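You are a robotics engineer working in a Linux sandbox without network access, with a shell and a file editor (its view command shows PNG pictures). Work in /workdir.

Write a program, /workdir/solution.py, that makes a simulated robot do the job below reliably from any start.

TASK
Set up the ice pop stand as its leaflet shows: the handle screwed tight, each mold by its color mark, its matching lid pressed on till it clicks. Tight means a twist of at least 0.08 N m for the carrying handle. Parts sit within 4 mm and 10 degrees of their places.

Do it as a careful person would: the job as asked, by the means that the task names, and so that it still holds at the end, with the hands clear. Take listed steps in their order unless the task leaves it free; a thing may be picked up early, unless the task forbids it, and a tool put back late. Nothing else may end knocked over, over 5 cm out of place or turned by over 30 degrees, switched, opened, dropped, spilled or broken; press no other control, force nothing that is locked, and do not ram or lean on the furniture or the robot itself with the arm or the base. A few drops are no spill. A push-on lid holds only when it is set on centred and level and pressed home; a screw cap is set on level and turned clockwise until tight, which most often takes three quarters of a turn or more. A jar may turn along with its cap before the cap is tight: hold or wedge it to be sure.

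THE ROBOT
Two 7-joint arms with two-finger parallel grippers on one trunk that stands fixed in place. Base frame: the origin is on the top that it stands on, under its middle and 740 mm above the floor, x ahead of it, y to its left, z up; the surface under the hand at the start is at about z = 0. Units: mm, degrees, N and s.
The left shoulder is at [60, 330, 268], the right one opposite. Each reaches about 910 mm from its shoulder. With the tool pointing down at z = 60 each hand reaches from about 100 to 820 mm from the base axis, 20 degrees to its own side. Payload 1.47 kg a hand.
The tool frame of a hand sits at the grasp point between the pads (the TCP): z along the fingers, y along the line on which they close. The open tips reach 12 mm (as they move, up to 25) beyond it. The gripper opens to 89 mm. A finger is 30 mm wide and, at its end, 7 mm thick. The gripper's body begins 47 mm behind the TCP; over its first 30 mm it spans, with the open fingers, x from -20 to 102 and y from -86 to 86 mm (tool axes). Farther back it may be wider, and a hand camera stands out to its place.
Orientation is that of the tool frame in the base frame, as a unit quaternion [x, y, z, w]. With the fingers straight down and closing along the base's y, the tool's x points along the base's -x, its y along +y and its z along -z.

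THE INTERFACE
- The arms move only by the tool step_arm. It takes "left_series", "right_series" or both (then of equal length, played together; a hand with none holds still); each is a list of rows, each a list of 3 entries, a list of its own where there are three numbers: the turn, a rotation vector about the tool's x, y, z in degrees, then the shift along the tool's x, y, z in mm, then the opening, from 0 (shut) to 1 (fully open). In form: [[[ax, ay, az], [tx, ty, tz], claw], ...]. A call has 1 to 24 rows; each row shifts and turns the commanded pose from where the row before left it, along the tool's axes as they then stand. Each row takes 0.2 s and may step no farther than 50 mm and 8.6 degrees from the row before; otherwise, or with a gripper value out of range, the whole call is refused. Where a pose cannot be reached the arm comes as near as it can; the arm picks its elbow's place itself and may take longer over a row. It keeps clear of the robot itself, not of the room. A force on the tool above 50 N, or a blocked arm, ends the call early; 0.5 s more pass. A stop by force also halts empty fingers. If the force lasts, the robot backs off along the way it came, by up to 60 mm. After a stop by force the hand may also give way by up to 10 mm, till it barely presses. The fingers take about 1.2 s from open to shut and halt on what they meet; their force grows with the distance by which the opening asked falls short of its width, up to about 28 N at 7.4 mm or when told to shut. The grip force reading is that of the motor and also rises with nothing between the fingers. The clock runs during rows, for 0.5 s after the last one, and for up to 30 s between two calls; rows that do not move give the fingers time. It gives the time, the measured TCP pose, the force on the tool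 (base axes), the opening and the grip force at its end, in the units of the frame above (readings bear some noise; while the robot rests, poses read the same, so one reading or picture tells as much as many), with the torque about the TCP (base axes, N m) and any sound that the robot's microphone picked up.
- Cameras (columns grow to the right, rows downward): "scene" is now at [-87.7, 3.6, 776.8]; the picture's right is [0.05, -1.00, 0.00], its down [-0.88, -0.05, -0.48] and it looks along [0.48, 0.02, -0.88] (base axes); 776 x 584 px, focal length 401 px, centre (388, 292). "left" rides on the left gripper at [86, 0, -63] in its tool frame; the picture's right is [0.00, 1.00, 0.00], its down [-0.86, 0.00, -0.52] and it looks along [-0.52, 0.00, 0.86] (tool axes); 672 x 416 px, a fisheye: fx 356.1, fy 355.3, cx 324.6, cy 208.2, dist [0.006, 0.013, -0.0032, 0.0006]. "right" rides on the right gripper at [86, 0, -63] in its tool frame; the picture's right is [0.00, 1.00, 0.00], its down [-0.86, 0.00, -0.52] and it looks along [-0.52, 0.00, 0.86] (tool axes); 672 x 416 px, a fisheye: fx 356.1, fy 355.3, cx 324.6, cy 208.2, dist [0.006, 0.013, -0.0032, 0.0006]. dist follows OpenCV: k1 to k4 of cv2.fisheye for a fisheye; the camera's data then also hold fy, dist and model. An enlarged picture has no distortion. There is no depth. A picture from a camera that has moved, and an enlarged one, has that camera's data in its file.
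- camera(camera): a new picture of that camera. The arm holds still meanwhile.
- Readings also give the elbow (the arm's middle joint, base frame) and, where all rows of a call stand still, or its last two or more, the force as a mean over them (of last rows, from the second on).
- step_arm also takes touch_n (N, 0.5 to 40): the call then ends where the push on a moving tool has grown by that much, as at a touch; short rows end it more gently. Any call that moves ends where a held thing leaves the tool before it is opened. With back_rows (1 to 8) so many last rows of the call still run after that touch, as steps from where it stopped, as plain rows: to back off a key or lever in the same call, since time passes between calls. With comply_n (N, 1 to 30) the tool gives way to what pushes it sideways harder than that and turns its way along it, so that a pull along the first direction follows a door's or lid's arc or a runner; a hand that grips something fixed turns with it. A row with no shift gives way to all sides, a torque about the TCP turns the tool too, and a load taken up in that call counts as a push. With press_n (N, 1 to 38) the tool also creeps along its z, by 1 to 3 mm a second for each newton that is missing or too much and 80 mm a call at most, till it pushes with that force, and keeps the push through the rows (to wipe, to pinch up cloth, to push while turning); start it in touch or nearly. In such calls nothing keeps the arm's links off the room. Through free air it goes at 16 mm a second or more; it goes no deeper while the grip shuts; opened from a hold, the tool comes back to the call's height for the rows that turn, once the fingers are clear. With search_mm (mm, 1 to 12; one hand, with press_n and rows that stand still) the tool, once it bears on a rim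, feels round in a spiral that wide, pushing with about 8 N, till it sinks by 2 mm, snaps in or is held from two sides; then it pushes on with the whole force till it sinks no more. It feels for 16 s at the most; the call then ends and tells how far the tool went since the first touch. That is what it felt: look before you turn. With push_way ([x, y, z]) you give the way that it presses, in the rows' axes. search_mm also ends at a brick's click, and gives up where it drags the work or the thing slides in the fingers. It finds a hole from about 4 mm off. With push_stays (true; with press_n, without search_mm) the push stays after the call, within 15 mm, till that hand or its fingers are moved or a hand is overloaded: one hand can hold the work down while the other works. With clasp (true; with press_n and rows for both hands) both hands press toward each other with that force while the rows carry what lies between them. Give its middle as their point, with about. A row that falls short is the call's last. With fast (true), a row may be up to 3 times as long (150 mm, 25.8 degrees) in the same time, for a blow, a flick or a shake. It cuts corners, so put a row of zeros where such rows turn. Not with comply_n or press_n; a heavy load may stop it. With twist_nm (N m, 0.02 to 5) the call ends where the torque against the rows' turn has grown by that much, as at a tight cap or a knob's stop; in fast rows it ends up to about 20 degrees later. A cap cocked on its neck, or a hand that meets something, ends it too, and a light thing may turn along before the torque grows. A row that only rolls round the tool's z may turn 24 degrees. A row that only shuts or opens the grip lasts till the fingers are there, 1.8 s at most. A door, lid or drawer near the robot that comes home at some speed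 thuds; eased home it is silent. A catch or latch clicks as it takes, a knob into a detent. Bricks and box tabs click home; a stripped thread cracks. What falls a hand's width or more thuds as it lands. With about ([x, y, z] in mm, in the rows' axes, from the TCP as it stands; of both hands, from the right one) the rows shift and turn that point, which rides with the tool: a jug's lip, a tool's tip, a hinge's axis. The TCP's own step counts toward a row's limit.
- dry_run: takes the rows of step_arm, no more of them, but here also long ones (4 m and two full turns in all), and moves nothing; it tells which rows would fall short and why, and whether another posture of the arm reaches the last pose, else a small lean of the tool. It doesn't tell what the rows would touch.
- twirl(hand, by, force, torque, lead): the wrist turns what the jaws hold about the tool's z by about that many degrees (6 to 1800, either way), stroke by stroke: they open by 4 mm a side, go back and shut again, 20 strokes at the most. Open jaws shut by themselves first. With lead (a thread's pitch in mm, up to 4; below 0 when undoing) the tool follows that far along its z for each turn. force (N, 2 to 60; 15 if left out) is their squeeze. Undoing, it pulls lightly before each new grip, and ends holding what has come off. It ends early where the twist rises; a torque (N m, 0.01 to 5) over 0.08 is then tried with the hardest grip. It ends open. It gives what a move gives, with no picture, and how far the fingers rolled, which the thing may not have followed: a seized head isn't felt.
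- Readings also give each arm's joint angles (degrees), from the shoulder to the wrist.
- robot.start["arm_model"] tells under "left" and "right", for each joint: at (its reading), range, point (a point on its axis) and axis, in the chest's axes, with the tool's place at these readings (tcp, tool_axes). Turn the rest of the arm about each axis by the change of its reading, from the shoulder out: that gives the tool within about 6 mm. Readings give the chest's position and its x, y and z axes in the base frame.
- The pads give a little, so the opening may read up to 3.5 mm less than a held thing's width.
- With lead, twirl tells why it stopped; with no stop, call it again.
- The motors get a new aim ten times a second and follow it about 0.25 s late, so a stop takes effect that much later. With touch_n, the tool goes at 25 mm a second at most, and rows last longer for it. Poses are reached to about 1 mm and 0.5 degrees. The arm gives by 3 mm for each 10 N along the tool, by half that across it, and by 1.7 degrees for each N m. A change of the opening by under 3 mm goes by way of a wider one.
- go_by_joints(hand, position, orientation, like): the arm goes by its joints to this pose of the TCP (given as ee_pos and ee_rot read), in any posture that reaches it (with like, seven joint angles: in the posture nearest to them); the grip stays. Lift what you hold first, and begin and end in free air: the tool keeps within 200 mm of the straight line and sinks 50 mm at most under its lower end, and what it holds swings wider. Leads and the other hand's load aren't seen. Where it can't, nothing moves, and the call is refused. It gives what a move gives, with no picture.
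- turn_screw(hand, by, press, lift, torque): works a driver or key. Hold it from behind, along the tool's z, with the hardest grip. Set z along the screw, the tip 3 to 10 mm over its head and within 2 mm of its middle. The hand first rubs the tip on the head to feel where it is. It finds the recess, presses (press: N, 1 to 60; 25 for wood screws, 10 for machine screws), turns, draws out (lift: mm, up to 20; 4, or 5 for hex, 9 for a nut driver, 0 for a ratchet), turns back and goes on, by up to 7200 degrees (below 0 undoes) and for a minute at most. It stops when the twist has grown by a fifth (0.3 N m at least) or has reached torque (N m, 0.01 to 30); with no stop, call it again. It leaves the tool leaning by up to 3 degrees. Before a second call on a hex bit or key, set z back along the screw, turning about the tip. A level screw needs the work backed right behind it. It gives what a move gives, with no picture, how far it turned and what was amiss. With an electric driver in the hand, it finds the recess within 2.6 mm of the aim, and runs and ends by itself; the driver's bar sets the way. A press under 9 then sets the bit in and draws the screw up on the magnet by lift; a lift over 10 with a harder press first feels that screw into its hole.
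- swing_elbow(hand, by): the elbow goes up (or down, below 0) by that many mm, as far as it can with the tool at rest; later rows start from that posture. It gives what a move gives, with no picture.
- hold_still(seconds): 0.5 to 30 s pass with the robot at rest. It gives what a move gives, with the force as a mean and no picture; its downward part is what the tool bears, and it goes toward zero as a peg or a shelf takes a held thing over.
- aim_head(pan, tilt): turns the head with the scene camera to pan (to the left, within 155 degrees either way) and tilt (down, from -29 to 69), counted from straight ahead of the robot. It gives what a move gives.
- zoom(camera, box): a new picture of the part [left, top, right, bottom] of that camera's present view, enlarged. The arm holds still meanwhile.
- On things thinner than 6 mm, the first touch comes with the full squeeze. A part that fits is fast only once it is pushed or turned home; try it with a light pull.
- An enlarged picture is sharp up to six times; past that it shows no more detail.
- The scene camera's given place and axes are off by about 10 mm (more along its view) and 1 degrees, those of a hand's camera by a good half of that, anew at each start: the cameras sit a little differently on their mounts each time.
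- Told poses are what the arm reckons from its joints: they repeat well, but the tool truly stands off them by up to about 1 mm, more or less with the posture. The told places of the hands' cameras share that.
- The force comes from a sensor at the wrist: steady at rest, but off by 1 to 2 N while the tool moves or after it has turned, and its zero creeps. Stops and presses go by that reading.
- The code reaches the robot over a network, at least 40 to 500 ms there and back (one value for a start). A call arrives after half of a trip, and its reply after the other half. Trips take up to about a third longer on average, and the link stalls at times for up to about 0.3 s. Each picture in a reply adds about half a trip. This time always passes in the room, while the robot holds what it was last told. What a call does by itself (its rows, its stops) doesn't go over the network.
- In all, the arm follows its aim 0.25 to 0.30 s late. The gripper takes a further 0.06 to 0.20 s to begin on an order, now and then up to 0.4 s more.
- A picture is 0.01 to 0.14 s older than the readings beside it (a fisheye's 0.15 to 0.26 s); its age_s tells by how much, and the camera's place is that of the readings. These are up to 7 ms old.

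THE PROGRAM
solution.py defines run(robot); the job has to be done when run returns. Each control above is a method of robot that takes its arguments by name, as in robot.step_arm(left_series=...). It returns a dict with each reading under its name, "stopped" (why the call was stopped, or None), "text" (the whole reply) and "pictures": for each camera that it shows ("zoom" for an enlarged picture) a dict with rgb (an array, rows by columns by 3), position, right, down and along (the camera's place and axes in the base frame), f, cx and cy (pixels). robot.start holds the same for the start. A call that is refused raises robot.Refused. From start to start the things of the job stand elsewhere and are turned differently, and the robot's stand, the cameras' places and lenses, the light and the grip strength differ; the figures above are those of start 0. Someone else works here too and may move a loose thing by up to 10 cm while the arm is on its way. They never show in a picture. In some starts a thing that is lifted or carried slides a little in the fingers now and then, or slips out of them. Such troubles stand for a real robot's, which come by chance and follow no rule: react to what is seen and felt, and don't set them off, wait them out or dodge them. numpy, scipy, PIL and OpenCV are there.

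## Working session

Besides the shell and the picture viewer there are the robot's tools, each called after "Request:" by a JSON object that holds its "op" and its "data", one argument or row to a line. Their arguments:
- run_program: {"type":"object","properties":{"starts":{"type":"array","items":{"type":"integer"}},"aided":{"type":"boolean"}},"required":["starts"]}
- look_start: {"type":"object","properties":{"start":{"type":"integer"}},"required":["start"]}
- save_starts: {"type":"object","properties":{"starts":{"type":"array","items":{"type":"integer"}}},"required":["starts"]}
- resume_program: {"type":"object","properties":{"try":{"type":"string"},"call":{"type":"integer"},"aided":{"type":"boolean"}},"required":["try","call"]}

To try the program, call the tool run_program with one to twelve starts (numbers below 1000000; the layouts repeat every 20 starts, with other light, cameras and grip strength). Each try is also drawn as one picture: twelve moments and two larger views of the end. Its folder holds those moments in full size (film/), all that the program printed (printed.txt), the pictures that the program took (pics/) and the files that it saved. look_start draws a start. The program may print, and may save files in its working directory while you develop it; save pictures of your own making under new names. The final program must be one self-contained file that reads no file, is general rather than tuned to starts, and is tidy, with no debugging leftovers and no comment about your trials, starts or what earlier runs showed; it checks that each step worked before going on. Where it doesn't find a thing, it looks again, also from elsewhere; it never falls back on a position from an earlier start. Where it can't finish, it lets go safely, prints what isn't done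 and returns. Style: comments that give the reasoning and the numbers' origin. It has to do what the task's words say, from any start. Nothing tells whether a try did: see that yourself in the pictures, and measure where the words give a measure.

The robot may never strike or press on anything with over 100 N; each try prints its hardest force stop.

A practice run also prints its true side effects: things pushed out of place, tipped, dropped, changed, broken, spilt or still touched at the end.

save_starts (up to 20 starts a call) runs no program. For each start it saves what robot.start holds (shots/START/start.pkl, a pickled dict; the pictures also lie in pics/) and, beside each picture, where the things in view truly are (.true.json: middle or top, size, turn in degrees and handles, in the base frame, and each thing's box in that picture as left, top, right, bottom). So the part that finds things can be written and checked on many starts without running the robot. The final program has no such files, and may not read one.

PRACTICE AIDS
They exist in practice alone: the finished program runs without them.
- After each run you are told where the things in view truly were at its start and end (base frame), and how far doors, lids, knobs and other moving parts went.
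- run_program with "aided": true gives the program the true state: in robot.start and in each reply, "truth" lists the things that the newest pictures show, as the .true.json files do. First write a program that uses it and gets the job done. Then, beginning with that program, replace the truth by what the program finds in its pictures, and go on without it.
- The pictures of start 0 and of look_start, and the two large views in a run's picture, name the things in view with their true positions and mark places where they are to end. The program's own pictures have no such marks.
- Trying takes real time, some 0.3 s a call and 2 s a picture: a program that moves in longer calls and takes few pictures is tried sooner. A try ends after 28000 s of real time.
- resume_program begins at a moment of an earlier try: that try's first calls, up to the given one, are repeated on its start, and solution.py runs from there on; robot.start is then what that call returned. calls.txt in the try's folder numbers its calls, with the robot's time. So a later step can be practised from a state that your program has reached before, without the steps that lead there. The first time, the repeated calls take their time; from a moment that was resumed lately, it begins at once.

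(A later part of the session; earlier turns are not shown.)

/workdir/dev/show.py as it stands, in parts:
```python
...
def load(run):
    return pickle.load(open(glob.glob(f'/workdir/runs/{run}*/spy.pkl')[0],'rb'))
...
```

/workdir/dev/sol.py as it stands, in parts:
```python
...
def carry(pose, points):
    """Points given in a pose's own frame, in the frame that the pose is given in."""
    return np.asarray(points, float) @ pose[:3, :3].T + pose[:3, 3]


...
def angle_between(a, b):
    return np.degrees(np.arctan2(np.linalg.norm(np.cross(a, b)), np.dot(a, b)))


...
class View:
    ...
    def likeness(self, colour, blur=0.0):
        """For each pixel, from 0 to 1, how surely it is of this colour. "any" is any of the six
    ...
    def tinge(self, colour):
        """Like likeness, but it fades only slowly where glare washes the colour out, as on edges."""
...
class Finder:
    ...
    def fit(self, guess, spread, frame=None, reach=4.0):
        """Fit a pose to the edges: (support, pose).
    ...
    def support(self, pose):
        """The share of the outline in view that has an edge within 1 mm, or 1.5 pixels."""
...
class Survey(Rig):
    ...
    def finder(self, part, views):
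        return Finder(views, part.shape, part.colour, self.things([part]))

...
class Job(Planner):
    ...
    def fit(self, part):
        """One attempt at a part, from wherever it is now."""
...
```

```bash
cd /workdir && sed -n '373,460p' runs/016_start34/printed.txt | cut -c1-170 | grep -v "(s1)"; cd dev && python3 show.py 016_start34 s560 f165 f168 f286 f291 f294 f303
```

```text
[379 t965] press_lid right 
   fit290 stand any v109(r1) s0.99 [234.5   2.4  36.5] h-57 err[ 0.6 -0.7 -1. ] tilt 0/0 0.1s
   fit291 lid purple v109(r1) s0.85 [157.7  -1.7 208.6] h-57 err[ 0.7 -1.8 -0.4] tilt 1/0 0.1s
   fit292 mold purple v109(r1) s0.95 [161.7  -7.1  91.8] h-56 err[-0.2 -0.4 -0.7] tilt 0/0 0.0s
   fit293 stand any v110(r1) s1.00 [234.9   2.   36.5] h-56 err[ 0.9 -1.1 -1. ] tilt 0/0 0.1s
   fit294 lid purple v110(r1) s0.76 [158.1  -1.6 160.7] h-57 err[ 1.2 -2.7 -1.3] tilt 0/0 0.1s
   fit295 mold purple v110(r1) s0.94 [161.9  -7.5  91.9] h-56 err[-0.  -0.8 -0.6] tilt 0/0 0.0s
   [384 t976] step_arm right [160.2  -4.1 128.8] F[ 0.  -1.   0.9] w21.8 stopped in row 10 (right hand): TOUCH heard: snap
   fit296 lid purple v111(r1) s0.81 [162.5  -6.4  91.6] h-56 err[ 0.4 -1.2 -0.4] tilt 2/0 0.1s
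[387 t980] pick black lid
   fit297 lid black v112(r1) s0.97 [409.1 -70.4  79.2] h0 err[-0.8 -1.4 -0.8] tilt 0/0 0.2s
   fit298 lid black v113(r1) s1.00 [408.8 -70.2  78.8] h0 err[-1.2 -1.2 -1.2] tilt 0/0 0.2s
[397 t1006] press_lid right 
   fit299 stand any v114(r1) s0.94 [234.7   2.2  36.6] h-56 err[ 0.7 -0.9 -0.9] tilt 0/0 0.1s
   fit300 lid black v114(r1) s0.71 [213.9  33.1 207.7] h124 err[ 1.  -2.  -1.3] tilt 1/1 0.1s
   fit301 lid black v114(r1) s0.71 [214.5  32.2 207.1] h124 err[ 1.5 -2.8 -1.9] tilt 0/1 0.3s
   fit302 mold black v114(r1) s0.88 [217.8  29.5  91.9] h-56 err[-0.1 -0.8 -0.6] tilt 0/0 0.0s
   fit303 stand any v115(r1) s0.90 [234.6   2.   36.6] h-56 err[ 0.6 -1.  -0.9] tilt 0/0 0.1s
   fit304 lid black v115(r1) s0.59 [215.1  35.1 161.9] h123 err[ 1.1 -2.9 -1.1] tilt 0/0 0.1s
   fit305 lid black v115(r1) s0.68 [215.2  34.9 162. ] h123 err[ 1.3 -3.2 -1. ] tilt 1/0 0.3s
   fit306 mold black v115(r1) s0.88 [217.7  29.7  91.9] h-57 err[-0.2 -0.6 -0.6] tilt 0/0 0.0s
   [401 t1013] step_arm right [212.2  38.7 188.9] F[-0.4 -0.1  1.6] w21.8 stopped in row 5 (right hand): TOUCH 
Trouble: something is in the way of the right hand.
[402 t1016] look_round
[406 t1028] press_lid right 
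   fit312 stand any v117(r1) s0.86 [234.5   2.1  36.6] h-57 err[ 0.6 -1.  -0.9] tilt 0/0 0.1s
   fit313 lid black v117(r1) s0.70 [213.7  37.1 209.3] h124 err[ 1.6 -2.8 -0.7] tilt 1/1 0.1s
   fit314 lid black v117(r1) s0.77 [214.6  35.6 208.1] h123 err[ 2.4 -4.1 -1.9] tilt 3/1 0.3s
   fit315 mold black v117(r1) s0.88 [218.   29.2  91.8] h-57 err[-0.  -1.1 -0.7] tilt 0/0 0.0s
   fit316 stand any v118(r1) s0.82 [234.7   1.8  36.6] h-57 err[ 0.7 -1.3 -0.9] tilt 0/0 0.1s
   fit317 lid black v118(r1) s0.61 [213.7  36.6 162.4] h123 err[ 1.8 -2.6 -1.6] tilt 1/2 0.1s
   fit318 lid black v118(r1) s0.66 [213.8  36.6 163.1] h123 err[ 2.1 -3.1 -0.9] tilt 5/2 0.3s
   fit319 mold black v118(r1) s0.88 [218.1  29.2  91.9] h-57 err[ 0.  -1.2 -0.6] tilt 1/0 0.0s
   [410 t1035] step_arm right [214.2  37.6 188.7] F[-1.4  0.1  2.8] w21.8 stopped in row 6 (right hand): TOUCH 
Trouble: something is in the way of the right hand.
[411 t1038] look_round
[414 t1048] press_lid right 
   fit325 stand any v120(r1) s0.85 [234.8   2.3  36.6] h-57 err[ 0.8 -0.8 -0.9] tilt 0/0 0.1s
   fit326 lid black v120(r1) s0.67 [215.3  37.3 207.9] h123 err[ 2.1 -2.5 -1.1] tilt 2/2 0.1s
   fit327 lid black v120(r1) s0.66 [215.3  37.3 208. ] h123 err[ 2.2 -2.6 -1. ] tilt 1/2 0.3s
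   fit328 mold black v120(r1) s0.79 [218.1  28.9  91.8] h-57 err[ 0.1 -1.6 -0.7] tilt 1/0 0.0s
   fit329 stand any v121(r1) s0.85 [234.6   2.1  36.6] h-56 err[ 0.6 -1.  -0.9] tilt 0/0 0.1s
   fit330 lid black v121(r1) s0.60 [213.8  34.3 161.2] h123 err[ 1.7 -2.8 -1.8] tilt 1/1 0.1s
   fit331 lid black v121(r1) s0.66 [214.2  33.7 162.4] h123 err[ 2.7 -4.2 -0.5] tilt 7/1 0.3s
   fit332 mold black v121(r1) s0.83 [217.6  28.9  91.8] h-57 err[-0.4 -1.5 -0.7] tilt 1/0 0.0s
Trouble: the black lid has slid in the right hand.
[418 t1056] look_round
[420 t1061] put_back right
   [422 t1068] step_arm right [407.6 -70.6 175.3] F[-0.6  0.3 -0.3] w21.8 stopped in row 8 (right hand): TOUCH 
[424 t1071] look_round
[426 t1074] hunt black lid
[427 t1074] locate black lid 
   fit351 lid black v127(r3) s0.16 [402.1 -50.3  92.2] h-43 err[-6.7 28.2 18.6] tilt 73/0 0.9s
   fit352 lid black v127(r3) s0.93 [410.4 -70.7  80. ] h2 err[ 0.3 -0.7  0. ] tilt 0/0 2.4s
[433 t1093] pick black lid
   fit353 lid black v128(r1) s0.84 [410.8 -70.3  79.7] h2 err[ 0.8 -0.3 -0.3] tilt 0/0 0.3s
   fit354 lid black v129(r1) s0.99 [411.6 -70.2  79. ] h2 err[ 1.5 -0.3 -1. ] tilt 0/0 0.3s
[442 t1127] press_lid right 
   fit355 stand any v130(r1) s0.91 [234.8   1.9  36.5] h-56 err[ 0.8 -1.2 -1. ] tilt 1/0 0.1s
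   fit356 lid black v130(r1) s0.69 [213.9  36.1 206.8] h-56 err[ 2.  -3.  -1.2] tilt 1/1 0.1s
```

View /workdir/pics/a.png

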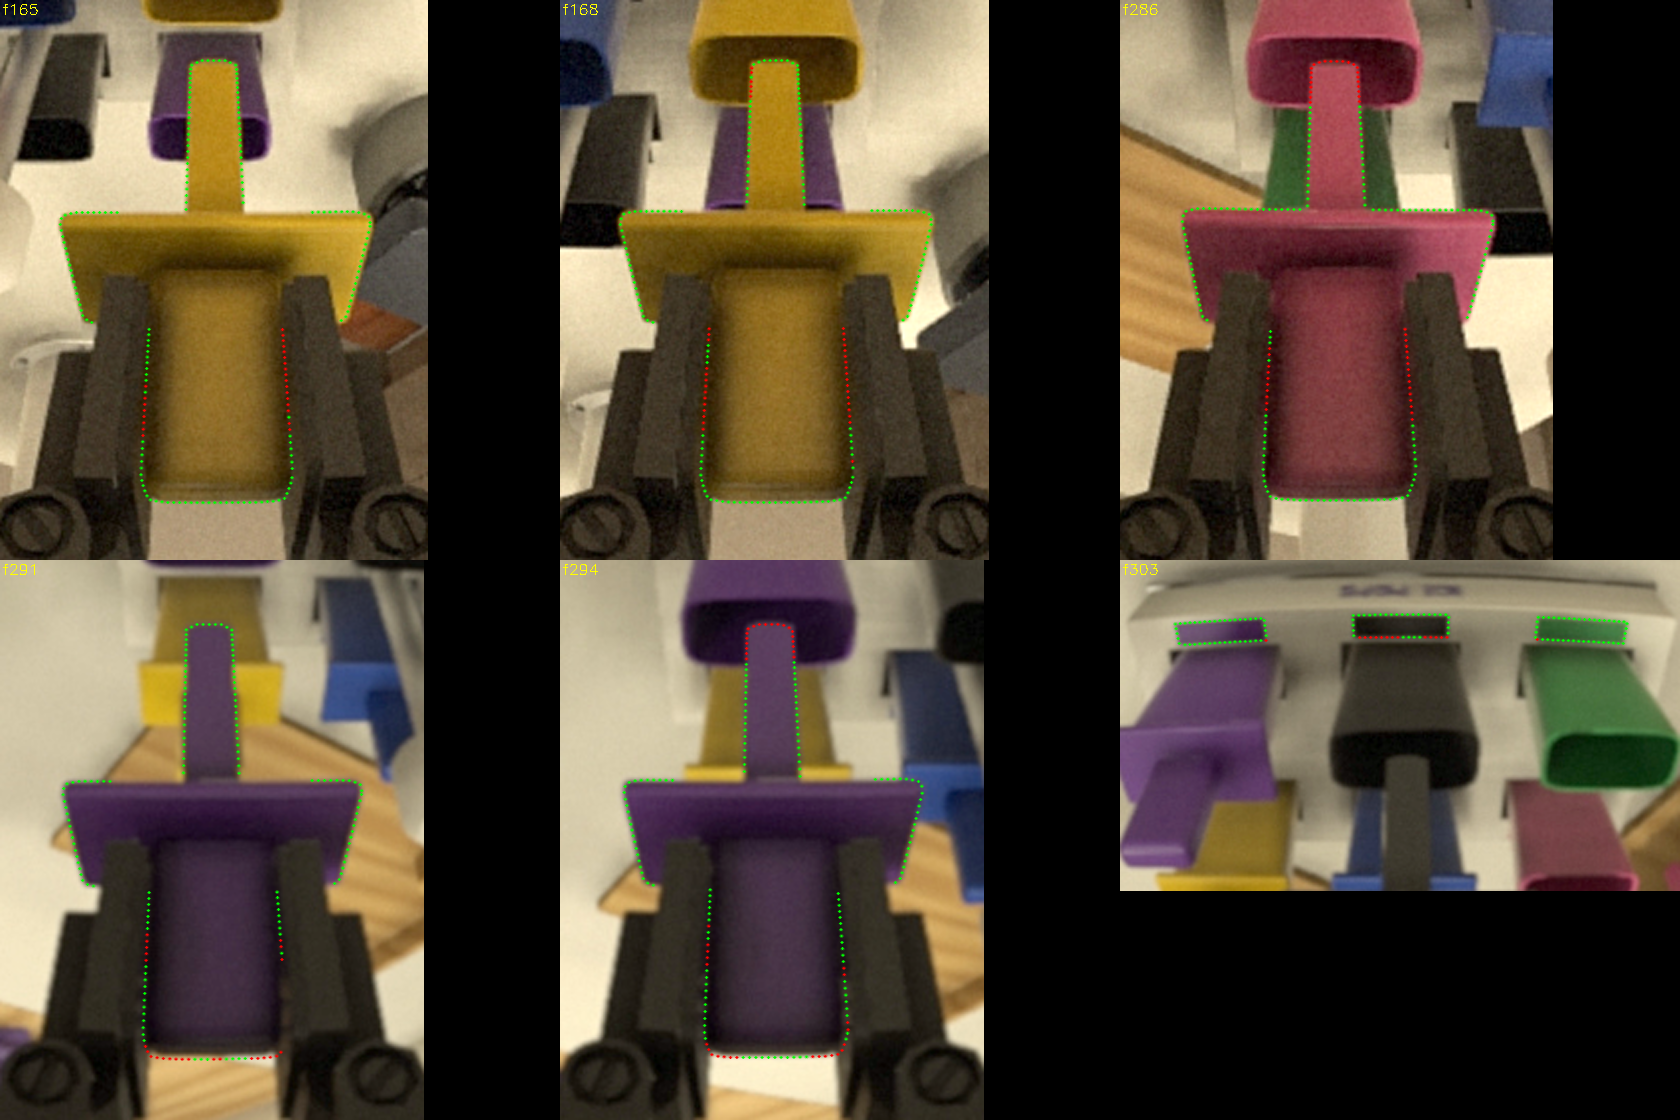

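```bash
cd /workdir/dev && cat t1.py | head -30; cat > inhand.py <<'E'
from show import *
import sol
names=dict(stand='pop stand', mold='pop mold', lid='stick lid', handle='carrying handle')
def err(kind,pose,truth):
    ts=[t for t in truth or [] if t['name']==names.get(kind)]
    c=carry(pose,(0,0,dict(stand=-12.5,mold=-42.5,lid=-9,handle=71.5)[kind])); t=min(ts,key=lambda t:np.linalg.norm(c-t['centre']))
    return c-t['centre'],t['tilt']
kind=sys.argv[1]
for run in sys.argv[2:]:
    D=load(run)
    for k,f in enumerate(D['fits']):
        if f['kind']==kind and f['fn']=='fit' and len(f['args'])>2 and tuple(f['args'][1])==(2,0.7,2,3,4,3) and len(f['views'])==1:
            f,F=finder(D,k); v=F.views[0]; pads=f['args'][2]
            out=pads[:3,0].copy(); out[2]=0; out/=np.linalg.norm(out)
            se=[err('stand',g['pose'],v.truth)[0] for g in D['fits'][k-2:k] if g['kind']=='stand']
            se=se[-1] if se else np.zeros(3)
            def s(p): e,t=err(kind,p,v.truth); return f"{e@out:5.1f} {e[2]:5.1f} t{angle_between(p[:3,2],(0,0,1)):.0f}/{t}"
            line=f"{k} {v.cam[0]} {f['colour']:6} z{f['args'][0][2,3]:.0f} stand {se@out:5.1f} {se[2]:4.1f}| guess s{F.support(f['args'][0]):.2f} {s(f['args'][0])} | fit s{f['support']:.2f} {s(f['pose'])}"
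            im=v.image.copy()
            v.tint; v.likeness('any'); v.tinge(f['colour']); v.image=cv2.GaussianBlur((v.picture['rgb'].astype(np.float32)/D['views'][v.index]['white'])**2.2,(0,0),.7)
            su,p=F.fit(*f['args']); print(line,f"| lin s{su:.2f} {s(p)}")
E
python3 inhand.py lid 016_start34 016_start45
```

```text
import sys,pickle,json,time; sys.path.insert(0,'/workdir/dev')
from sol import *
np.set_printoptions(precision=2, suppress=True, linewidth=200)
def draw(view,shape,pose,im=None,s=2,floor=-np.inf,col=(0,255,0)):
    if im is None:
        im=view.picture['rgb'][:,:,::-1].copy(); im[view.hidden>0]//=2; im[view.hidden>0,0]+=60
        im=cv2.resize(im,None,fx=s,fy=s,interpolation=cv2.INTER_CUBIC)
    _,uv,n=outline(view,shape,pose,3.0,floor)
    for u in uv: cv2.circle(im,tuple(np.round((u*s-0.5)*8).astype(int)),4,col,-1,cv2.LINE_AA,3)
    return im
def crop(view,shape,pose,im,s=2,m=25):
    uv=view.project(carry(pose,np.concatenate(shape))); a=np.maximum(uv.min(0)-m,0)*s; b=(uv.max(0)+m)*s
    return im[int(a[1]):max(int(b[1]),int(a[1])+5),int(a[0]):max(int(b[0]),int(a[0])+5)]
def sheet(ims,cols,name,h=None):
    ims=[i if i.size else np.zeros((9,9,3),np.uint8) for i in ims]
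    if h: ims=[cv2.resize(i,None,fx=h/max(i.shape[:2]),fy=h/max(i.shape[:2]),interpolation=cv2.INTER_AREA) for i in ims]
    H=max(i.shape[0] for i in ims); w=max(i.shape[1] for i in ims)
    rows=-(-len(ims)//cols); out=np.zeros((rows*H,cols*w,3),np.uint8)
    for k,i in enumerate(ims): out[k//cols*H:k//cols*H+i.shape[0],k%cols*w:k%cols*w+i.shape[1]]=i
    cv2.imwrite(name,out)
165 l yellow z209 stand  -0.1 -0.3| guess s0.83  -1.3   0.2 t0/0 | fit s0.87  -0.9  -0.4 t0/0 | lin s0.71  -0.7  -0.2 t0/0
168 l yellow z163 stand  -0.1 -0.3| guess s0.81  -1.3  -1.1 t0/0 | fit s0.79  -1.2  -1.1 t0/0 | lin s0.71  -1.1  -0.9 t1/0
180 l yellow z212 stand  -0.3 -0.4| guess s0.87  -0.7  -0.8 t0/0 | fit s0.87  -0.9  -0.6 t1/0 | lin s0.72  -0.7  -0.3 t0/0
183 l yellow z162 stand  -0.1 -0.4| guess s0.68  -2.0  -0.3 t0/0 | fit s0.83  -1.4  -0.7 t0/0 | lin s0.77  -1.2  -0.5 t1/0
195 l yellow z211 stand  -0.4 -0.6| guess s0.90  -0.5  -0.5 t0/0 | fit s0.90  -1.0  -0.4 t1/0 | lin s0.77  -0.8  -0.1 t1/0
198 l yellow z163 stand  -0.3 -0.6| guess s0.85  -1.4  -1.2 t0/0 | fit s0.83  -1.6  -1.2 t0/0 | lin s0.70  -1.5  -1.0 t1/0
204 r blue   z210 stand   0.3 -0.6| guess s0.73  -0.9   0.2 t0/0 | fit s0.86  -1.2  -0.9 t0/0 | lin s0.71  -0.4  -0.2 t0/0
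207 r blue   z162 stand  -0.1 -0.6| guess s0.85  -0.9  -1.5 t0/0 | fit s0.76  -1.0  -0.9 t1/0 | lin s0.63  -0.5  -0.4 t1/0
213 l pink   z209 stand   0.0 -0.6| guess s0.90  -0.5  -0.1 t0/1 | fit s0.90  -1.0  -0.2 t1/1 | lin s0.75  -0.8   0.1 t1/1
216 l pink   z163 stand  -0.1 -0.6| guess s0.81  -0.3  -1.2 t0/0 | fit s0.82  -0.7  -1.1 t1/0 | lin s0.65  -0.9  -0.9 t1/0
225 l pink   z209 stand  -0.1 -0.7| guess s0.86  -0.5   0.2 t0/1 | fit s0.91  -0.6  -0.2 t1/1 | lin s0.72  -0.4   0.1 t0/1
228 l pink   z161 stand  -0.1 -0.7| guess s0.80  -1.1  -1.8 t0/0 | fit s0.82  -1.0  -1.5 t0/0 | lin s0.63  -1.1  -1.2 t1/0
237 l pink   z210 stand  -0.3 -0.8| guess s0.90  -1.2  -0.7 t0/1 | fit s0.92  -1.4  -0.9 t1/1 | lin s0.72  -1.2  -0.6 t0/1
240 l pink   z162 stand  -0.1 -0.8| guess s0.81  -1.1  -0.7 t0/0 | fit s0.87  -1.0  -0.8 t0/0 | lin s0.65  -1.0  -0.6 t1/0
259 l pink   z209 stand   0.3 -0.9| guess s0.73   1.0   1.7 t0/0 | fit s0.88  -0.7  -0.5 t0/0 | lin s0.75  -0.5  -0.1 t1/0
262 l pink   z162 stand  -0.3 -0.9| guess s0.72   0.1  -0.4 t1/1 | fit s0.80  -1.0  -0.1 t1/1 | lin s0.73  -1.0   0.2 t1/1
271 l pink   z209 stand  -0.2 -1.0| guess s0.90  -1.2   0.6 t1/2 | fit s0.92  -0.8  -0.2 t2/2 | lin s0.76  -0.7   0.2 t1/2
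274 l pink   z162 stand  -0.1 -1.0| guess s0.82  -1.5  -0.8 t1/0 | fit s0.81  -1.0  -0.4 t0/0 | lin s0.64  -1.1  -0.1 t0/0
283 l pink   z210 stand   0.2 -1.1| guess s0.90  -1.6  -0.4 t0/0 | fit s0.91  -1.5  -1.0 t0/0 | lin s0.74  -1.3  -0.6 t0/0
286 l pink   z162 stand   0.1 -1.1| guess s0.77  -0.6  -1.8 t1/0 | fit s0.77  -0.7  -1.2 t0/0 | lin s0.64  -0.8  -0.9 t1/0
291 r purple z209 stand  -0.9 -1.0| guess s0.77  -1.1   0.4 t1/0 | fit s0.85  -1.9  -0.4 t1/0 | lin s0.62  -1.1   0.3 t1/0
294 r purple z161 stand  -1.4 -1.0| guess s0.76  -2.3  -1.4 t0/0 | fit s0.76  -2.9  -1.3 t0/0 | lin s0.50  -1.9  -0.6 t0/0
300 r black  z208 stand  -1.1 -0.9| guess s0.69  -0.7  -1.1 t1/1 | fit s0.71  -2.2  -1.3 t1/1 | lin s0.59  -1.3  -0.7 t1/1
304 r black  z162 stand  -1.2 -0.9| guess s0.62  -2.8  -1.1 t0/0 | fit s0.59  -3.0  -1.1 t0/0 | lin s0.53  -2.4  -0.5 t0/0
313 r black  z209 stand  -1.2 -0.9| guess s0.80  -3.5  -1.0 t0/1 | fit s0.70  -3.3  -0.7 t1/1 | lin s0.62  -2.4  -0.2 t1/1
317 r black  z163 stand  -1.4 -0.9| guess s0.57  -4.5  -1.4 t0/2 | fit s0.61  -3.1  -1.6 t1/2 | lin s0.44  -2.2  -1.2 t1/2
326 r black  z207 stand  -1.1 -0.9| guess s0.76  -3.9  -1.5 t1/2 | fit s0.67  -3.2  -1.1 t2/2 | lin s0.52  -2.4  -0.5 t1/2
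330 r black  z161 stand  -1.2 -0.9| guess s0.61  -3.6  -1.5 t1/1 | fit s0.60  -3.2  -1.8 t1/1 | lin s0.40  -2.5  -1.2 t1/1
356 r black  z207 stand  -1.5 -1.0| guess s0.65  -2.9  -0.6 t1/1 | fit s0.69  -3.6  -1.2 t1/1 | lin s0.57  -2.8  -0.6 t1/1
360 r black  z161 stand  -1.4 -0.9| guess s0.65  -3.0  -1.7 t1/1 | fit s0.62  -2.9  -1.4 t0/1 | lin s0.42  -2.4  -0.8 t1/1
367 l green  z209 stand  -0.6 -0.9| guess s0.78   0.1  -1.3 t0/1 | fit s0.91  -2.0  -1.2 t1/1 | lin s0.73  -1.5  -0.9 t1/1
370 l green  z162 stand  -0.7 -0.8| guess s0.79  -2.3  -0.5 t1/1 | fit s0.88  -2.1  -0.3 t1/1 | lin s0.74  -1.7   0.1 t1/1
316 l yellow z209 stand  -1.0 -0.0| guess s0.60  -0.9  -1.6 t0/1 | fit s0.86  -1.6  -0.7 t1/1 | lin s0.79  -1.6  -0.6 t1/1
320 l yellow z163 stand  -1.1 -0.1| guess s0.82  -1.6  -0.9 t0/1 | fit s0.83  -2.0  -1.1 t0/1 | lin s0.72  -1.9  -1.0 t1/1
333 l yellow z211 stand  -1.4 -0.3| guess s0.89  -1.8  -0.8 t0/1 | fit s0.87  -1.5  -1.1 t1/1 | lin s0.76  -1.6  -1.0 t0/1
337 l yellow z163 stand  -1.8 -0.3| guess s0.82  -1.5  -0.6 t0/0 | fit s0.92  -1.8  -0.7 t0/0 | lin s0.74  -1.8  -0.5 t1/0
362 l yellow z209 stand  -1.5 -0.5| guess s0.64  -0.8  -1.4 t0/1 | fit s0.87  -1.7  -0.4 t1/1 | lin s0.78  -1.7  -0.3 t0/1
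366 l yellow z163 stand  -1.4 -0.4| guess s0.87  -1.1  -1.0 t0/0 | fit s0.87  -1.6  -1.0 t0/0 | lin s0.73  -1.6  -0.9 t1/0
379 l yellow z211 stand  -1.2 -0.5| guess s0.85  -1.8  -0.1 t0/0 | fit s0.89  -1.2  -0.2 t0/0 | lin s0.77  -1.2  -0.1 t0/0
383 l yellow z162 stand  -1.2 -0.5| guess s0.85  -1.4  -0.7 t0/0 | fit s0.85  -1.5  -0.6 t0/0 | lin s0.75  -1.4  -0.5 t1/0
396 l yellow z210 stand  -1.5 -0.6| guess s0.87  -1.8  -0.0 t0/0 | fit s0.88  -1.7  -0.3 t0/0 | lin s0.74  -1.6  -0.2 t0/0
400 l yellow z163 stand  -1.2 -0.5| guess s0.88  -1.7  -0.5 t0/0 | fit s0.84  -1.7  -0.3 t0/0 | lin s0.74  -1.5  -0.2 t0/0
407 r blue   z210 stand  -5.8 -0.6| guess s0.20  -4.5  -1.2 t0/1 | fit s0.82  -6.1  -1.0 t2/1 | lin s0.63  -5.8  -0.7 t2/1
411 r blue   z163 stand  -5.6 -0.6| guess s0.75  -6.6  -1.2 t0/2 | fit s0.81  -6.5  -1.3 t2/2 | lin s0.61  -6.2  -0.8 t1/2
425 r blue   z211 stand  -5.7 -0.8| guess s0.84  -6.9  -1.5 t0/2 | fit s0.83  -6.5  -1.2 t0/2 | lin s0.69  -6.5  -1.0 t0/2
429 r blue   z164 stand  -5.4 -0.8| guess s0.87  -6.1  -1.4 t0/2 | fit s0.87  -6.4  -1.3 t0/2 | lin s0.65  -6.2  -1.1 t0/2
436 l pink   z209 stand  -0.9 -0.8| guess s0.73  -0.9  -1.8 t0/0 | fit s0.89  -1.8  -1.1 t0/0 | lin s0.75  -1.7  -1.0 t0/0
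440 l pink   z163 stand  -0.9 -0.7| guess s0.79  -1.5  -1.1 t0/1 | fit s0.80  -2.2  -1.0 t0/1 | lin s0.65  -2.1  -0.8 t1/1
452 l pink   z209 stand  -0.7 -0.8| guess s0.90  -2.0  -0.7 t0/1 | fit s0.89  -1.4  -0.8 t1/1 | lin s0.74  -1.3  -0.6 t1/1
456 l pink   z163 stand  -0.9 -0.8| guess s0.80  -1.7  -1.3 t0/1 | fit s0.80  -2.1  -1.1 t0/1 | lin s0.67  -2.0  -1.0 t1/1
468 l pink   z209 stand  -1.0 -0.8| guess s0.89  -1.4  -0.7 t0/1 | fit s0.90  -1.2  -0.9 t1/1 | lin s0.75  -1.1  -0.7 t0/1
473 l pink   z162 stand  -0.6 -0.7| guess s0.77  -1.8  -0.5 t0/0 | fit s0.78  -1.6  -0.4 t1/0 | lin s0.65  -1.6  -0.2 t1/0
495 l pink   z209 stand  -0.6 -0.9| guess s0.85  -0.7  -0.8 t0/0 | fit s0.89  -1.7  -0.6 t1/0 | lin s0.77  -1.7  -0.4 t1/0
499 l pink   z162 stand  -1.3 -0.8| guess s0.78  -1.5  -0.7 t0/1 | fit s0.79  -1.8  -0.5 t0/1 | lin s0.67  -1.7  -0.3 t1/1
511 l pink   z211 stand  -0.7 -0.9| guess s0.85  -1.8  -0.2 t0/1 | fit s0.86  -1.2  -0.2 t0/1 | lin s0.73  -1.2  -0.0 t0/1
515 l pink   z161 stand  -0.7 -0.8| guess s0.78  -1.4  -0.7 t0/1 | fit s0.78  -1.7  -0.7 t0/1 | lin s0.66  -1.7  -0.5 t0/1
526 l pink   z210 stand  -0.7 -0.9| guess s0.84  -1.6  -0.5 t0/1 | fit s0.87  -1.1  -0.7 t0/1 | lin s0.74  -1.1  -0.6 t1/1
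529 l pink   z162 stand  -0.6 -0.8| guess s0.76  -1.2  -1.0 t0/1 | fit s0.80  -1.0  -1.0 t0/1 | lin s0.63  -0.9  -0.9 t0/1
535 l purple z209 stand   0.6 -0.8| guess s0.90   0.1  -0.7 t0/0 | fit s0.96  -0.2  -0.9 t0/0 | lin s0.72   0.0  -0.6 t0/0
538 l purple z162 stand   0.3 -0.8| guess s0.83  -0.7  -1.3 t0/0 | fit s0.81  -3.3  -2.0 t3/0 | lin s0.59  -0.8  -0.8 t1/0
548 l purple z208 stand   0.5 -0.9| guess s0.84  -5.0  -2.9 t0/7 | fit s0.99  -0.9  -1.6 t7/7 | lin s0.72  -0.8  -1.4 t7/7
551 l purple z162 stand   0.8 -0.9| guess s0.79  -0.9  -1.1 t0/0 | fit s0.82  -2.7  -2.1 t2/0 | lin s0.59  -0.8  -0.8 t1/0
561 l purple z208 stand   0.8 -0.9| guess s0.80  -3.0  -2.4 t1/1 | fit s0.93  -2.0  -2.7 t2/1 | lin s0.70  -0.9  -1.5 t1/1
564 l purple z161 stand   0.4 -0.8| guess s0.79  -1.3  -3.1 t0/1 | fit s0.81  -2.7  -2.9 t2/1 | lin s0.57  -0.8  -1.5 t1/1
584 l purple z208 stand   0.5 -0.9| guess s0.81  -0.0   1.0 t1/1 | fit s0.95  -0.6  -0.8 t1/1 | lin s0.75  -0.3  -0.5 t1/1
587 l purple z161 stand   0.7 -0.9| guess s0.85  -0.1  -1.2 t1/1 | fit s0.86  -1.5  -1.3 t2/1 | lin s0.69  -0.5  -0.6 t1/1
597 l purple z213 stand  -0.6 -0.9| guess s0.89  -2.2  -1.5 t1/1 | fit s0.93  -1.0  -1.3 t2/1 | lin s0.77  -0.7  -0.9 t1/1
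600 l purple z161 stand   1.1 -0.9| guess s0.85  -1.1  -1.2 t1/1 | fit s0.88  -1.5  -1.5 t1/1 | lin s0.72  -1.1  -1.2 t1/1
610 l purple z212 stand   0.9 -0.9| guess s0.93  -1.9  -1.3 t1/1 | fit s0.91  -1.1  -0.9 t1/1 | lin s0.77  -0.8  -0.5 t1/1
613 l purple z161 stand   1.1 -0.9| guess s0.83  -0.7  -1.1 t1/1 | fit s0.86  -3.1  -2.1 t3/1 | lin s0.70  -1.0  -1.0 t1/1
661 l green  z209 stand  -0.3 -1.2| guess s0.92  -0.3  -0.8 t0/1 | fit s0.93  -0.5  -1.3 t1/1 | lin s0.73   0.1  -0.9 t1/1
664 l green  z161 stand   0.0 -1.1| guess s0.84  -0.9  -1.3 t1/0 | fit s0.85  -0.9  -1.3 t1/0 | lin s0.66  -0.4  -0.8 t1/0
```

```bash
cd /workdir && grep -nE "robot|Trouble" runs/016_start45/printed.txt runs/016_start34/printed.txt | cut -c1-260 | grep -v "in the way of" | head -40; cd dev; python3 - <<'E'
from show import *
D=load('016_start34')
print([(i,v['cam']) for i,v in enumerate(D['views'])][110:135])
E
python3 show.py 016_start34 s560 v112 v113 v128
```

```text
runs/016_start45/printed.txt:38:Trouble: the handle is not quite where it was.
runs/016_start45/printed.txt:68:Trouble: the stand is not where it was.
runs/016_start45/printed.txt:92:Trouble: the stand is not where it was.
runs/016_start45/printed.txt:141:Trouble: the stand is not where it was.
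runs/016_start45/printed.txt:165:Trouble: the stand is not where it was.
runs/016_start45/printed.txt:190:Trouble: the stand is not where it was.
runs/016_start45/printed.txt:209:Trouble: the blue mold is not quite where it was.
runs/016_start45/printed.txt:252:   [237 t475] step_arm left [204.1 184.8  59.8] F[0.  0.2 0.1] w56.4  left hand out of reach, approached as far as the arm can: row 7 (row 7: the arm would meet the robot's body; short by 5.0 mm and 0.0 degrees)
runs/016_start45/printed.txt:253:Trouble: the fingers did not get round the purple mold.
runs/016_start45/printed.txt:282:Trouble: the black mold is not quite where it was.
runs/016_start45/printed.txt:299:Trouble: the black mold is not quite where it was.
runs/016_start45/printed.txt:316:Trouble: the black mold is not quite where it was.
runs/016_start45/printed.txt:332:Trouble: the black mold is not quite where it was.
runs/016_start45/printed.txt:348:Trouble: the black mold is not quite where it was.
runs/016_start45/printed.txt:364:Trouble: the black mold is not quite where it was.
runs/016_start45/printed.txt:380:Trouble: the yellow lid is not quite where it was.
runs/016_start45/printed.txt:687:Trouble: the purple lid did not click.
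runs/016_start45/printed.txt:771:Trouble: the purple lid did not click.
runs/016_start45/printed.txt:790:Trouble: the purple lid did not click.
runs/016_start45/printed.txt:795:Trouble: the green lid is not quite where it was.
runs/016_start45/printed.txt:808:Trouble: the green lid is not quite where it was.
runs/016_start45/printed.txt:819:Trouble: the green lid is not quite where it was.
runs/016_start45/printed.txt:831:Trouble: the green lid is not quite where it was.
runs/016_start45/printed.txt:842:Trouble: the green lid is not quite where it was.
runs/016_start34/printed.txt:61:Trouble: the yellow mold is no longer there.
runs/016_start34/printed.txt:86:Trouble: the yellow mold is no longer there.
runs/016_start34/printed.txt:111:Trouble: the yellow mold is not quite where it was.
runs/016_start34/printed.txt:428:Trouble: the black lid has slid in the right hand.
[(110, 'right'), (111, 'right'), (112, 'right'), (113, 'right'), (114, 'right'), (115, 'right'), (116, 'scene'), (117, 'right'), (118, 'right'), (119, 'scene'), (120, 'right'), (121, 'right'), (122, 'scene'), (123, 'scene'), (124, 'scene'), (125, 'right'), (126, 'right'), (127, 'right'), (128, 'right'), (129, 'right'), (130, 'right'), (131, 'right'), (132, 'right'), (133, 'left'), (134, 'left')]
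```

View /workdir/pics/a.png

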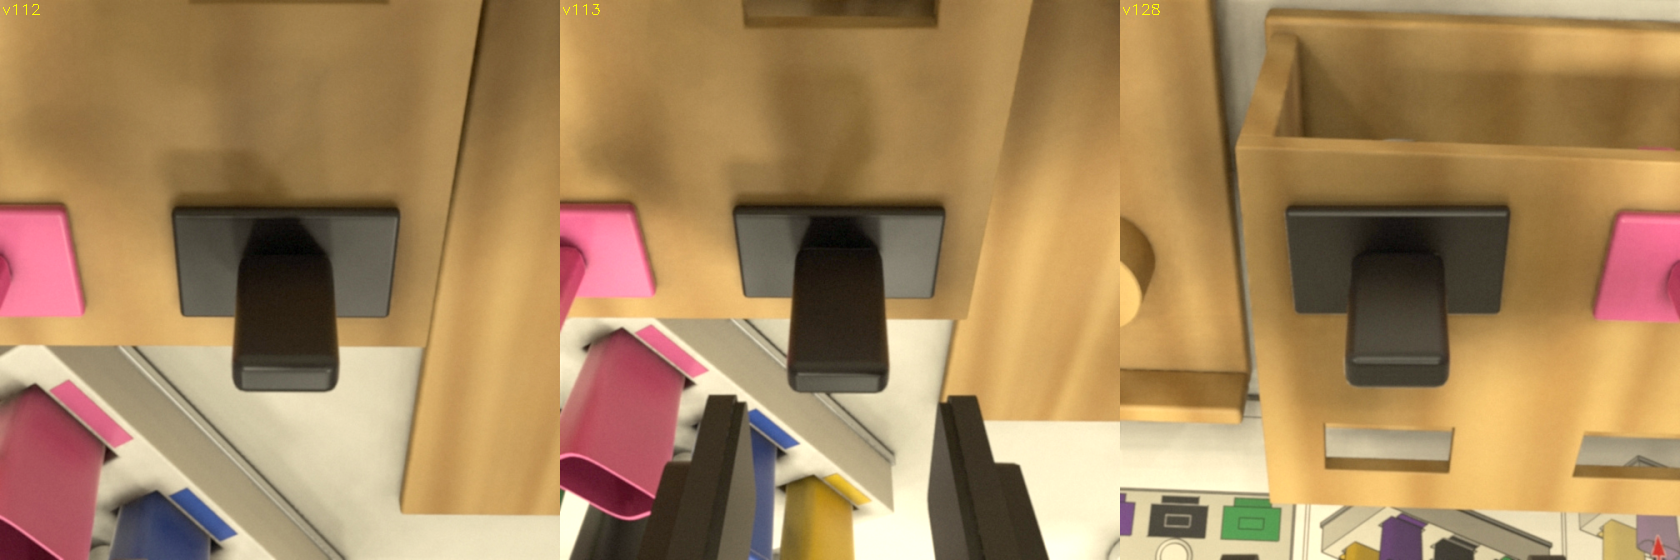

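```bash
cd /workdir && grep -n -A3 "put_back" runs/016_start34/printed.txt runs/016_start45/printed.txt | cut -c1-200 | grep -v fit; sed -n 238,252p runs/016_start45/printed.txt | cut -c1-150; grep -n "^23[3-8] " runs/016_start45/calls.txt | cut -c1-300; head -3 runs/016_start45/calls.txt | cut -c1-200
```

```text
runs/016_start34/printed.txt:313:[329 t849] put_back left
runs/016_start34/printed.txt-314-   [331 t859] step_arm left [410.8   6.  120.3] F[0.1 0.2 0. ] w21.8 stopped in row 20 (left hand): TOUCH 
runs/016_start34/printed.txt-315-[333 t863] look_round
--
runs/016_start34/printed.txt:368:[365 t929] put_back left
runs/016_start34/printed.txt-369-   [367 t936] step_arm left [415.1   5.3 123.8] F[-0.2 -0.2  0.4] w21.8 stopped in row 19 (left hand): TOUCH 
runs/016_start34/printed.txt-370-[369 t940] pick purple lid
--
runs/016_start34/printed.txt:435:[420 t1061] put_back right
runs/016_start34/printed.txt-436-   [422 t1068] step_arm right [407.6 -70.6 175.3] F[-0.6  0.3 -0.3] w21.8 stopped in row 8 (right hand): TOUCH 
runs/016_start34/printed.txt-437-[424 t1071] look_round
--
runs/016_start45/printed.txt:109:[75 t156] put_back right
runs/016_start45/printed.txt-110-   [77 t166] step_arm right [ 378.4 -150.3  156.3] F[ 0.2 -0.2  0.4] w32.0 stopped in row 21 (right hand): TOUCH 
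runs/016_start45/printed.txt-111-[79 t169] look_round
--
runs/016_start45/printed.txt:191:[137 t273] put_back right
runs/016_start45/printed.txt-192-   [140 t284] step_arm right [ 377.1 -151.6  155.3] F[ 0.1 -0.2  0.6] w32.0 stopped in row 20 (right hand): TOUCH 
runs/016_start45/printed.txt-193-[142 t287] pick yellow mold
--
runs/016_start45/printed.txt:438:[361 t715] put_back left
runs/016_start45/printed.txt-439-   [363 t725] step_arm left [376.2  82.1 114.9] F[-0.1 -0.1  0.5] w22.1 stopped in row 21 (left hand): TOUCH 
runs/016_start45/printed.txt-440-[365 t728] look_round
--
runs/016_start45/printed.txt:608:[466 t923] put_back left
runs/016_start45/printed.txt-609-   [468 t933] step_arm left [308.2   5.7 115.5] F[0.2 0.3 1. ] w22.1 stopped in row 21 (left hand): TOUCH 
runs/016_start45/printed.txt-610-[470 t936] look_round
--
runs/016_start45/printed.txt:672:[503 t996] put_back left
runs/016_start45/printed.txt-673-   [505 t1005] step_arm left [307.4   5.5 119.9] F[ 0.  -0.2  0.1] w22.1 stopped in row 19 (left hand): TOUCH 
runs/016_start45/printed.txt-674-[507 t1008] pick purple lid
--
runs/016_start45/printed.txt:730:[542 t1074] put_back left
runs/016_start45/printed.txt-731-   [544 t1083] step_arm left [371.7   7.6 119.3] F[ 0.   0.2 -0.3] w22.1 stopped in row 19 (left hand): TOUCH 
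runs/016_start45/printed.txt-732-[546 t1086] look_round
--
runs/016_start45/printed.txt:791:[585 t1163] put_back left
runs/016_start45/printed.txt-792-   [587 t1169] step_arm left [370.8   6.8 178.7] F[-0.1  0.   0.4] w22.1 stopped in row 9 (left hand): TOUCH 
runs/016_start45/printed.txt-793-[589 t1172] pick green lid
--
runs/016_start45/printed.txt:863:[632 t1246] put_back left
runs/016_start45/printed.txt-864-   [635 t1260] step_arm left [307.4  82.8 116.4] F[-0.3  0.3  0.7] w22.1 stopped in row 21 (left hand): TOUCH 
runs/016_start45/printed.txt-865-Not done: handle, black mold, pink lid, purple lid, black lid, green lid
runs/016_start45/printed.txt-866-
[205 t411] pick pink mold
   fit191 mold pink v60(r1) s1.00 [ 229.9 -264.6   23.4] h1 err[ 5.4 -2.1  1.3] tilt 89/89 0.2s
   fit192 mold pink v61(r1) s1.00 [ 229.8 -264.5   23.5] h1 err[ 5.3 -1.9  1.4] tilt 89/89 0.2s
[213 t428] hand_over right
   fit193 mold pink v63(l2) s0.85 [318.6 -95.8 226.2] h-89 err[-2.5 -4.2 -1. ] tilt 52/53 0.2s
[224 t452] seat_mold left 
   fit194 stand any v64(l1) s1.00 [203.3  -6.6  38.5] h0 err[0.2 0.4 1. ] tilt 0/0 0.1s
   fit195 mold pink v64(l1) s0.98 [234.1  61.2 197.1] h-179 err[-1.2  0.1 -1.4] tilt 0/1 0.0s
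   fit196 stand any v65(l1) s0.96 [202.9  -6.9  38.4] h0 err[-0.2  0.1  0.9] tilt 0/0 0.1s
   fit197 mold pink v65(l1) s0.99 [234.9  59.5 133.9] h179 err[-1.1 -0.5 -0.6] tilt 0/1 0.0s
   fit198 mold pink v66(l1) s0.84 [235.2  59.7  91.8] h1 err[-0.7 -1.  -0.7] tilt 2/0 0.1s
[231 t462] pick purple mold
   fit199 mold purple v67(l1) s1.00 [143.2 184.1  21.7] h1 err[-0.3  0.6 -0.3] tilt 89/89 0.2s
   fit200 mold purple v68(l1) s1.00 [143.3 184.1  22.4] h1 err[-0.2  0.5  0.4] tilt 89/89 0.2s
   [237 t475] step_arm left [204.1 184.8  59.8] F[0.  0.2 0.1] w56.4  left hand out of reach, approached as far as the arm can: row 7 (row 7: the arm 
233:233 469.2 s step_arm
234:234 469.3 s zoom
235:235 471.9 s step_arm
236:236 472.0 s zoom
237:237 474.7 s step_arm
238:238 476.1 s step_arm
1 1.1 s aim_head
2 1.2 s camera
3 2.1 s step_arm
```

```bash
cd /workdir/dev && cat fake.py; python3 - <<'E'
from show import *
D=load('016_start45')
for i in (67,68):
    v=D['views'][i]; print(v['mount'].round(2), v['p']['position'])
E
ls /workdir/runs/016_start45 /workdir/runs/016_start45/film | head -30
```

```text
# offline planner test: kinematic fake robot
from t1 import *
class Fake:
    class Refused(Exception): pass
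    def __init__(s,n):
        s.start=pickle.load(open(f'/workdir/shots/{n}/start.pkl','rb')); s.state=dict(s.start); s.t=0
        s.arms={h:Arm(s.start,h) for h in('left','right')}
        s.truth=json.load(open(f'/workdir/shots/{n}/pics/000_scene.true.json'))['things']
    def reply(s):
        for h,a in s.arms.items():
            s.state.update({h+'_ee_pos':a.pose[:3,3].copy(),h+'_ee_rot':Rotation.from_matrix(a.pose[:3,:3]).as_quat(),h+'_joint angles':a.joints,h+'_grip_width':a.width})
        return dict(s.state,text='',stopped=None)
    def aim_head(s,**k): return s.reply()
    def camera(s,camera): return dict(pictures=s.start['pictures'])
    def go_by_joints(s,hand,like,**k): s.arms[hand].joints=np.array(like); s.t+=1; return s.reply()
    def step_arm(s,**k):
        for h,a in s.arms.items():
            for r,t,c in k.get(h+'_series',[]):
                assert np.linalg.norm(r)<=8.6 and np.linalg.norm(t)<=50,(r,t)
                a.pose=a.pose@shift(*t)@turn(*r); a.joints=a.solve(a.pose,a.joints); a.width=c*88.7; s.t+=.2
        s.t+=.7
        return s.reply()
def world(P,f):
    T=f.truth; g=lambda n:[t for t in T if t['name']==n]
    t=g('pop stand')[0]; P.stand.pose=shift(*t['centre'][:2],37)@turn(z=t['yaw']+90)
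    P.seats={'yellow': (1, -1), 'blue': (1, 0), 'pink': (1, 1), 'purple': (-1, -1), 'black': (-1, 0), 'green': (-1, 1)}
    for c,t in zip(('purple','yellow','green','blue','black','pink'),g('pop mold')): P.molds[c].pose=resting(P.molds[c],(*t['centre'][:2],10),RESTING['mold'][0],t['yaw']+90)
    for c,t in zip(('green','pink','black','yellow','purple','blue'),g('stick lid')): P.lids[c].pose=shift(*t['centre'][:2],80)
    P.handle.pose=shift(*g('carrying handle')[0]['centre'][:2],10)
    rack=shift(*np.mean([l.pose[:3,3] for l in P.lids.values()],0)); P.rack=rack; P.fixtures=[rack@RACK,rack@LEAFLET]
def desc(T): return f"yaw{(heading(T)):.0f} lean{angle_between(T[:3,2],(0,0,-1))*np.sign(T[2,0]*-1+1e-9):.0f}"
def dry(n,verbose=True):
    f=Fake(n); P=Planner(f); world(P,f); t0=time.time()
    for a in sorted(P.arms, key=lambda arm: -arm.sign * arm.pose[1, 3]): P.retire(a)
    for part in [P.handle,*P.molds.values(),*P.lids.values()]:
        try:
            t=time.time(); arm,g=P.plan_pick(part); P.retire(P.other(arm)); P.grip(arm,g.width+AIR); tool=part.pose@g.tool
            msg=f"{part.name}: {arm.side[0]} {desc(tool)} cost{g.cost:.1f}"
            P.travel(arm,shift(z=70)@tool); P.move(arm,tool); P.grip(arm,g.width); arm.load,arm.hold,arm.held_width=part,g.hold,arm.width; P.move(arm,shift(z=90)@tool)
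            if not g.at_end:
                T,g=P.plan_handover(arm); P.travel(arm,T); b=P.other(arm); P.grip(b,g.width+AIR); tool=part.pose@g.tool
                msg+=f" | ho {T[:3,3].round()} {desc(T)} / {desc(tool)}"
                P.travel(b,tool@shift(z=-60)); P.move(b,tool); P.grip(b,g.width); b.load,b.hold,arm.load,b.held_width=part,g.hold,None,b.width
                P.grip(arm,56); P.move(arm,arm.pose@shift(z=-60)); P.retire(arm); arm=b
            m,yaw=P.plan_fit(arm,part,arm.hold); way=P.way_in(part,arm.hold,yaw); P.travel(arm,way[0]); P.move(arm,*way[1:]); arm.load=None; part.fitted=True
            P.move(arm,way[0]); msg+=f" | fit {desc(way[-1])} m{m:.1f} {time.time()-t:.1f}s"
            if verbose: print(msg)
        except Exception as e:
            print(n,'FAIL',msg,'>>',part.name,repr(e)); import traceback; print(traceback.format_exc().split('\n')[2]); return
    print(n,'ok',f'{f.t:.0f}s sim, {time.time()-t0:.1f}s cpu')
if __name__=='__main__':
    for n in sys.argv[1:]: dry(int(n),len(sys.argv)<4)
[[-0.96 -0.01 -0.28]
 [-0.    1.   -0.01]
 [ 0.28 -0.01 -0.96]] [143.2 182.9 210.3]
[[-0.96 -0.   -0.29]
 [-0.    1.   -0.  ]
 [ 0.29  0.   -0.96]] [139.3 184.7 169.3]
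/workdir/runs/016_start45:
calls.txt
film
film.png
pics
printed.txt
solution.py
spy.pkl

/workdir/runs/016_start45/film:
00_0s.png
01_36s.png
02_98s.png
03_142s.png
04_203s.png
05_284s.png
06_449s.png
07_626s.png
08_774s.png
09_906s.png
10_1120s.png
11_1266s.png
```

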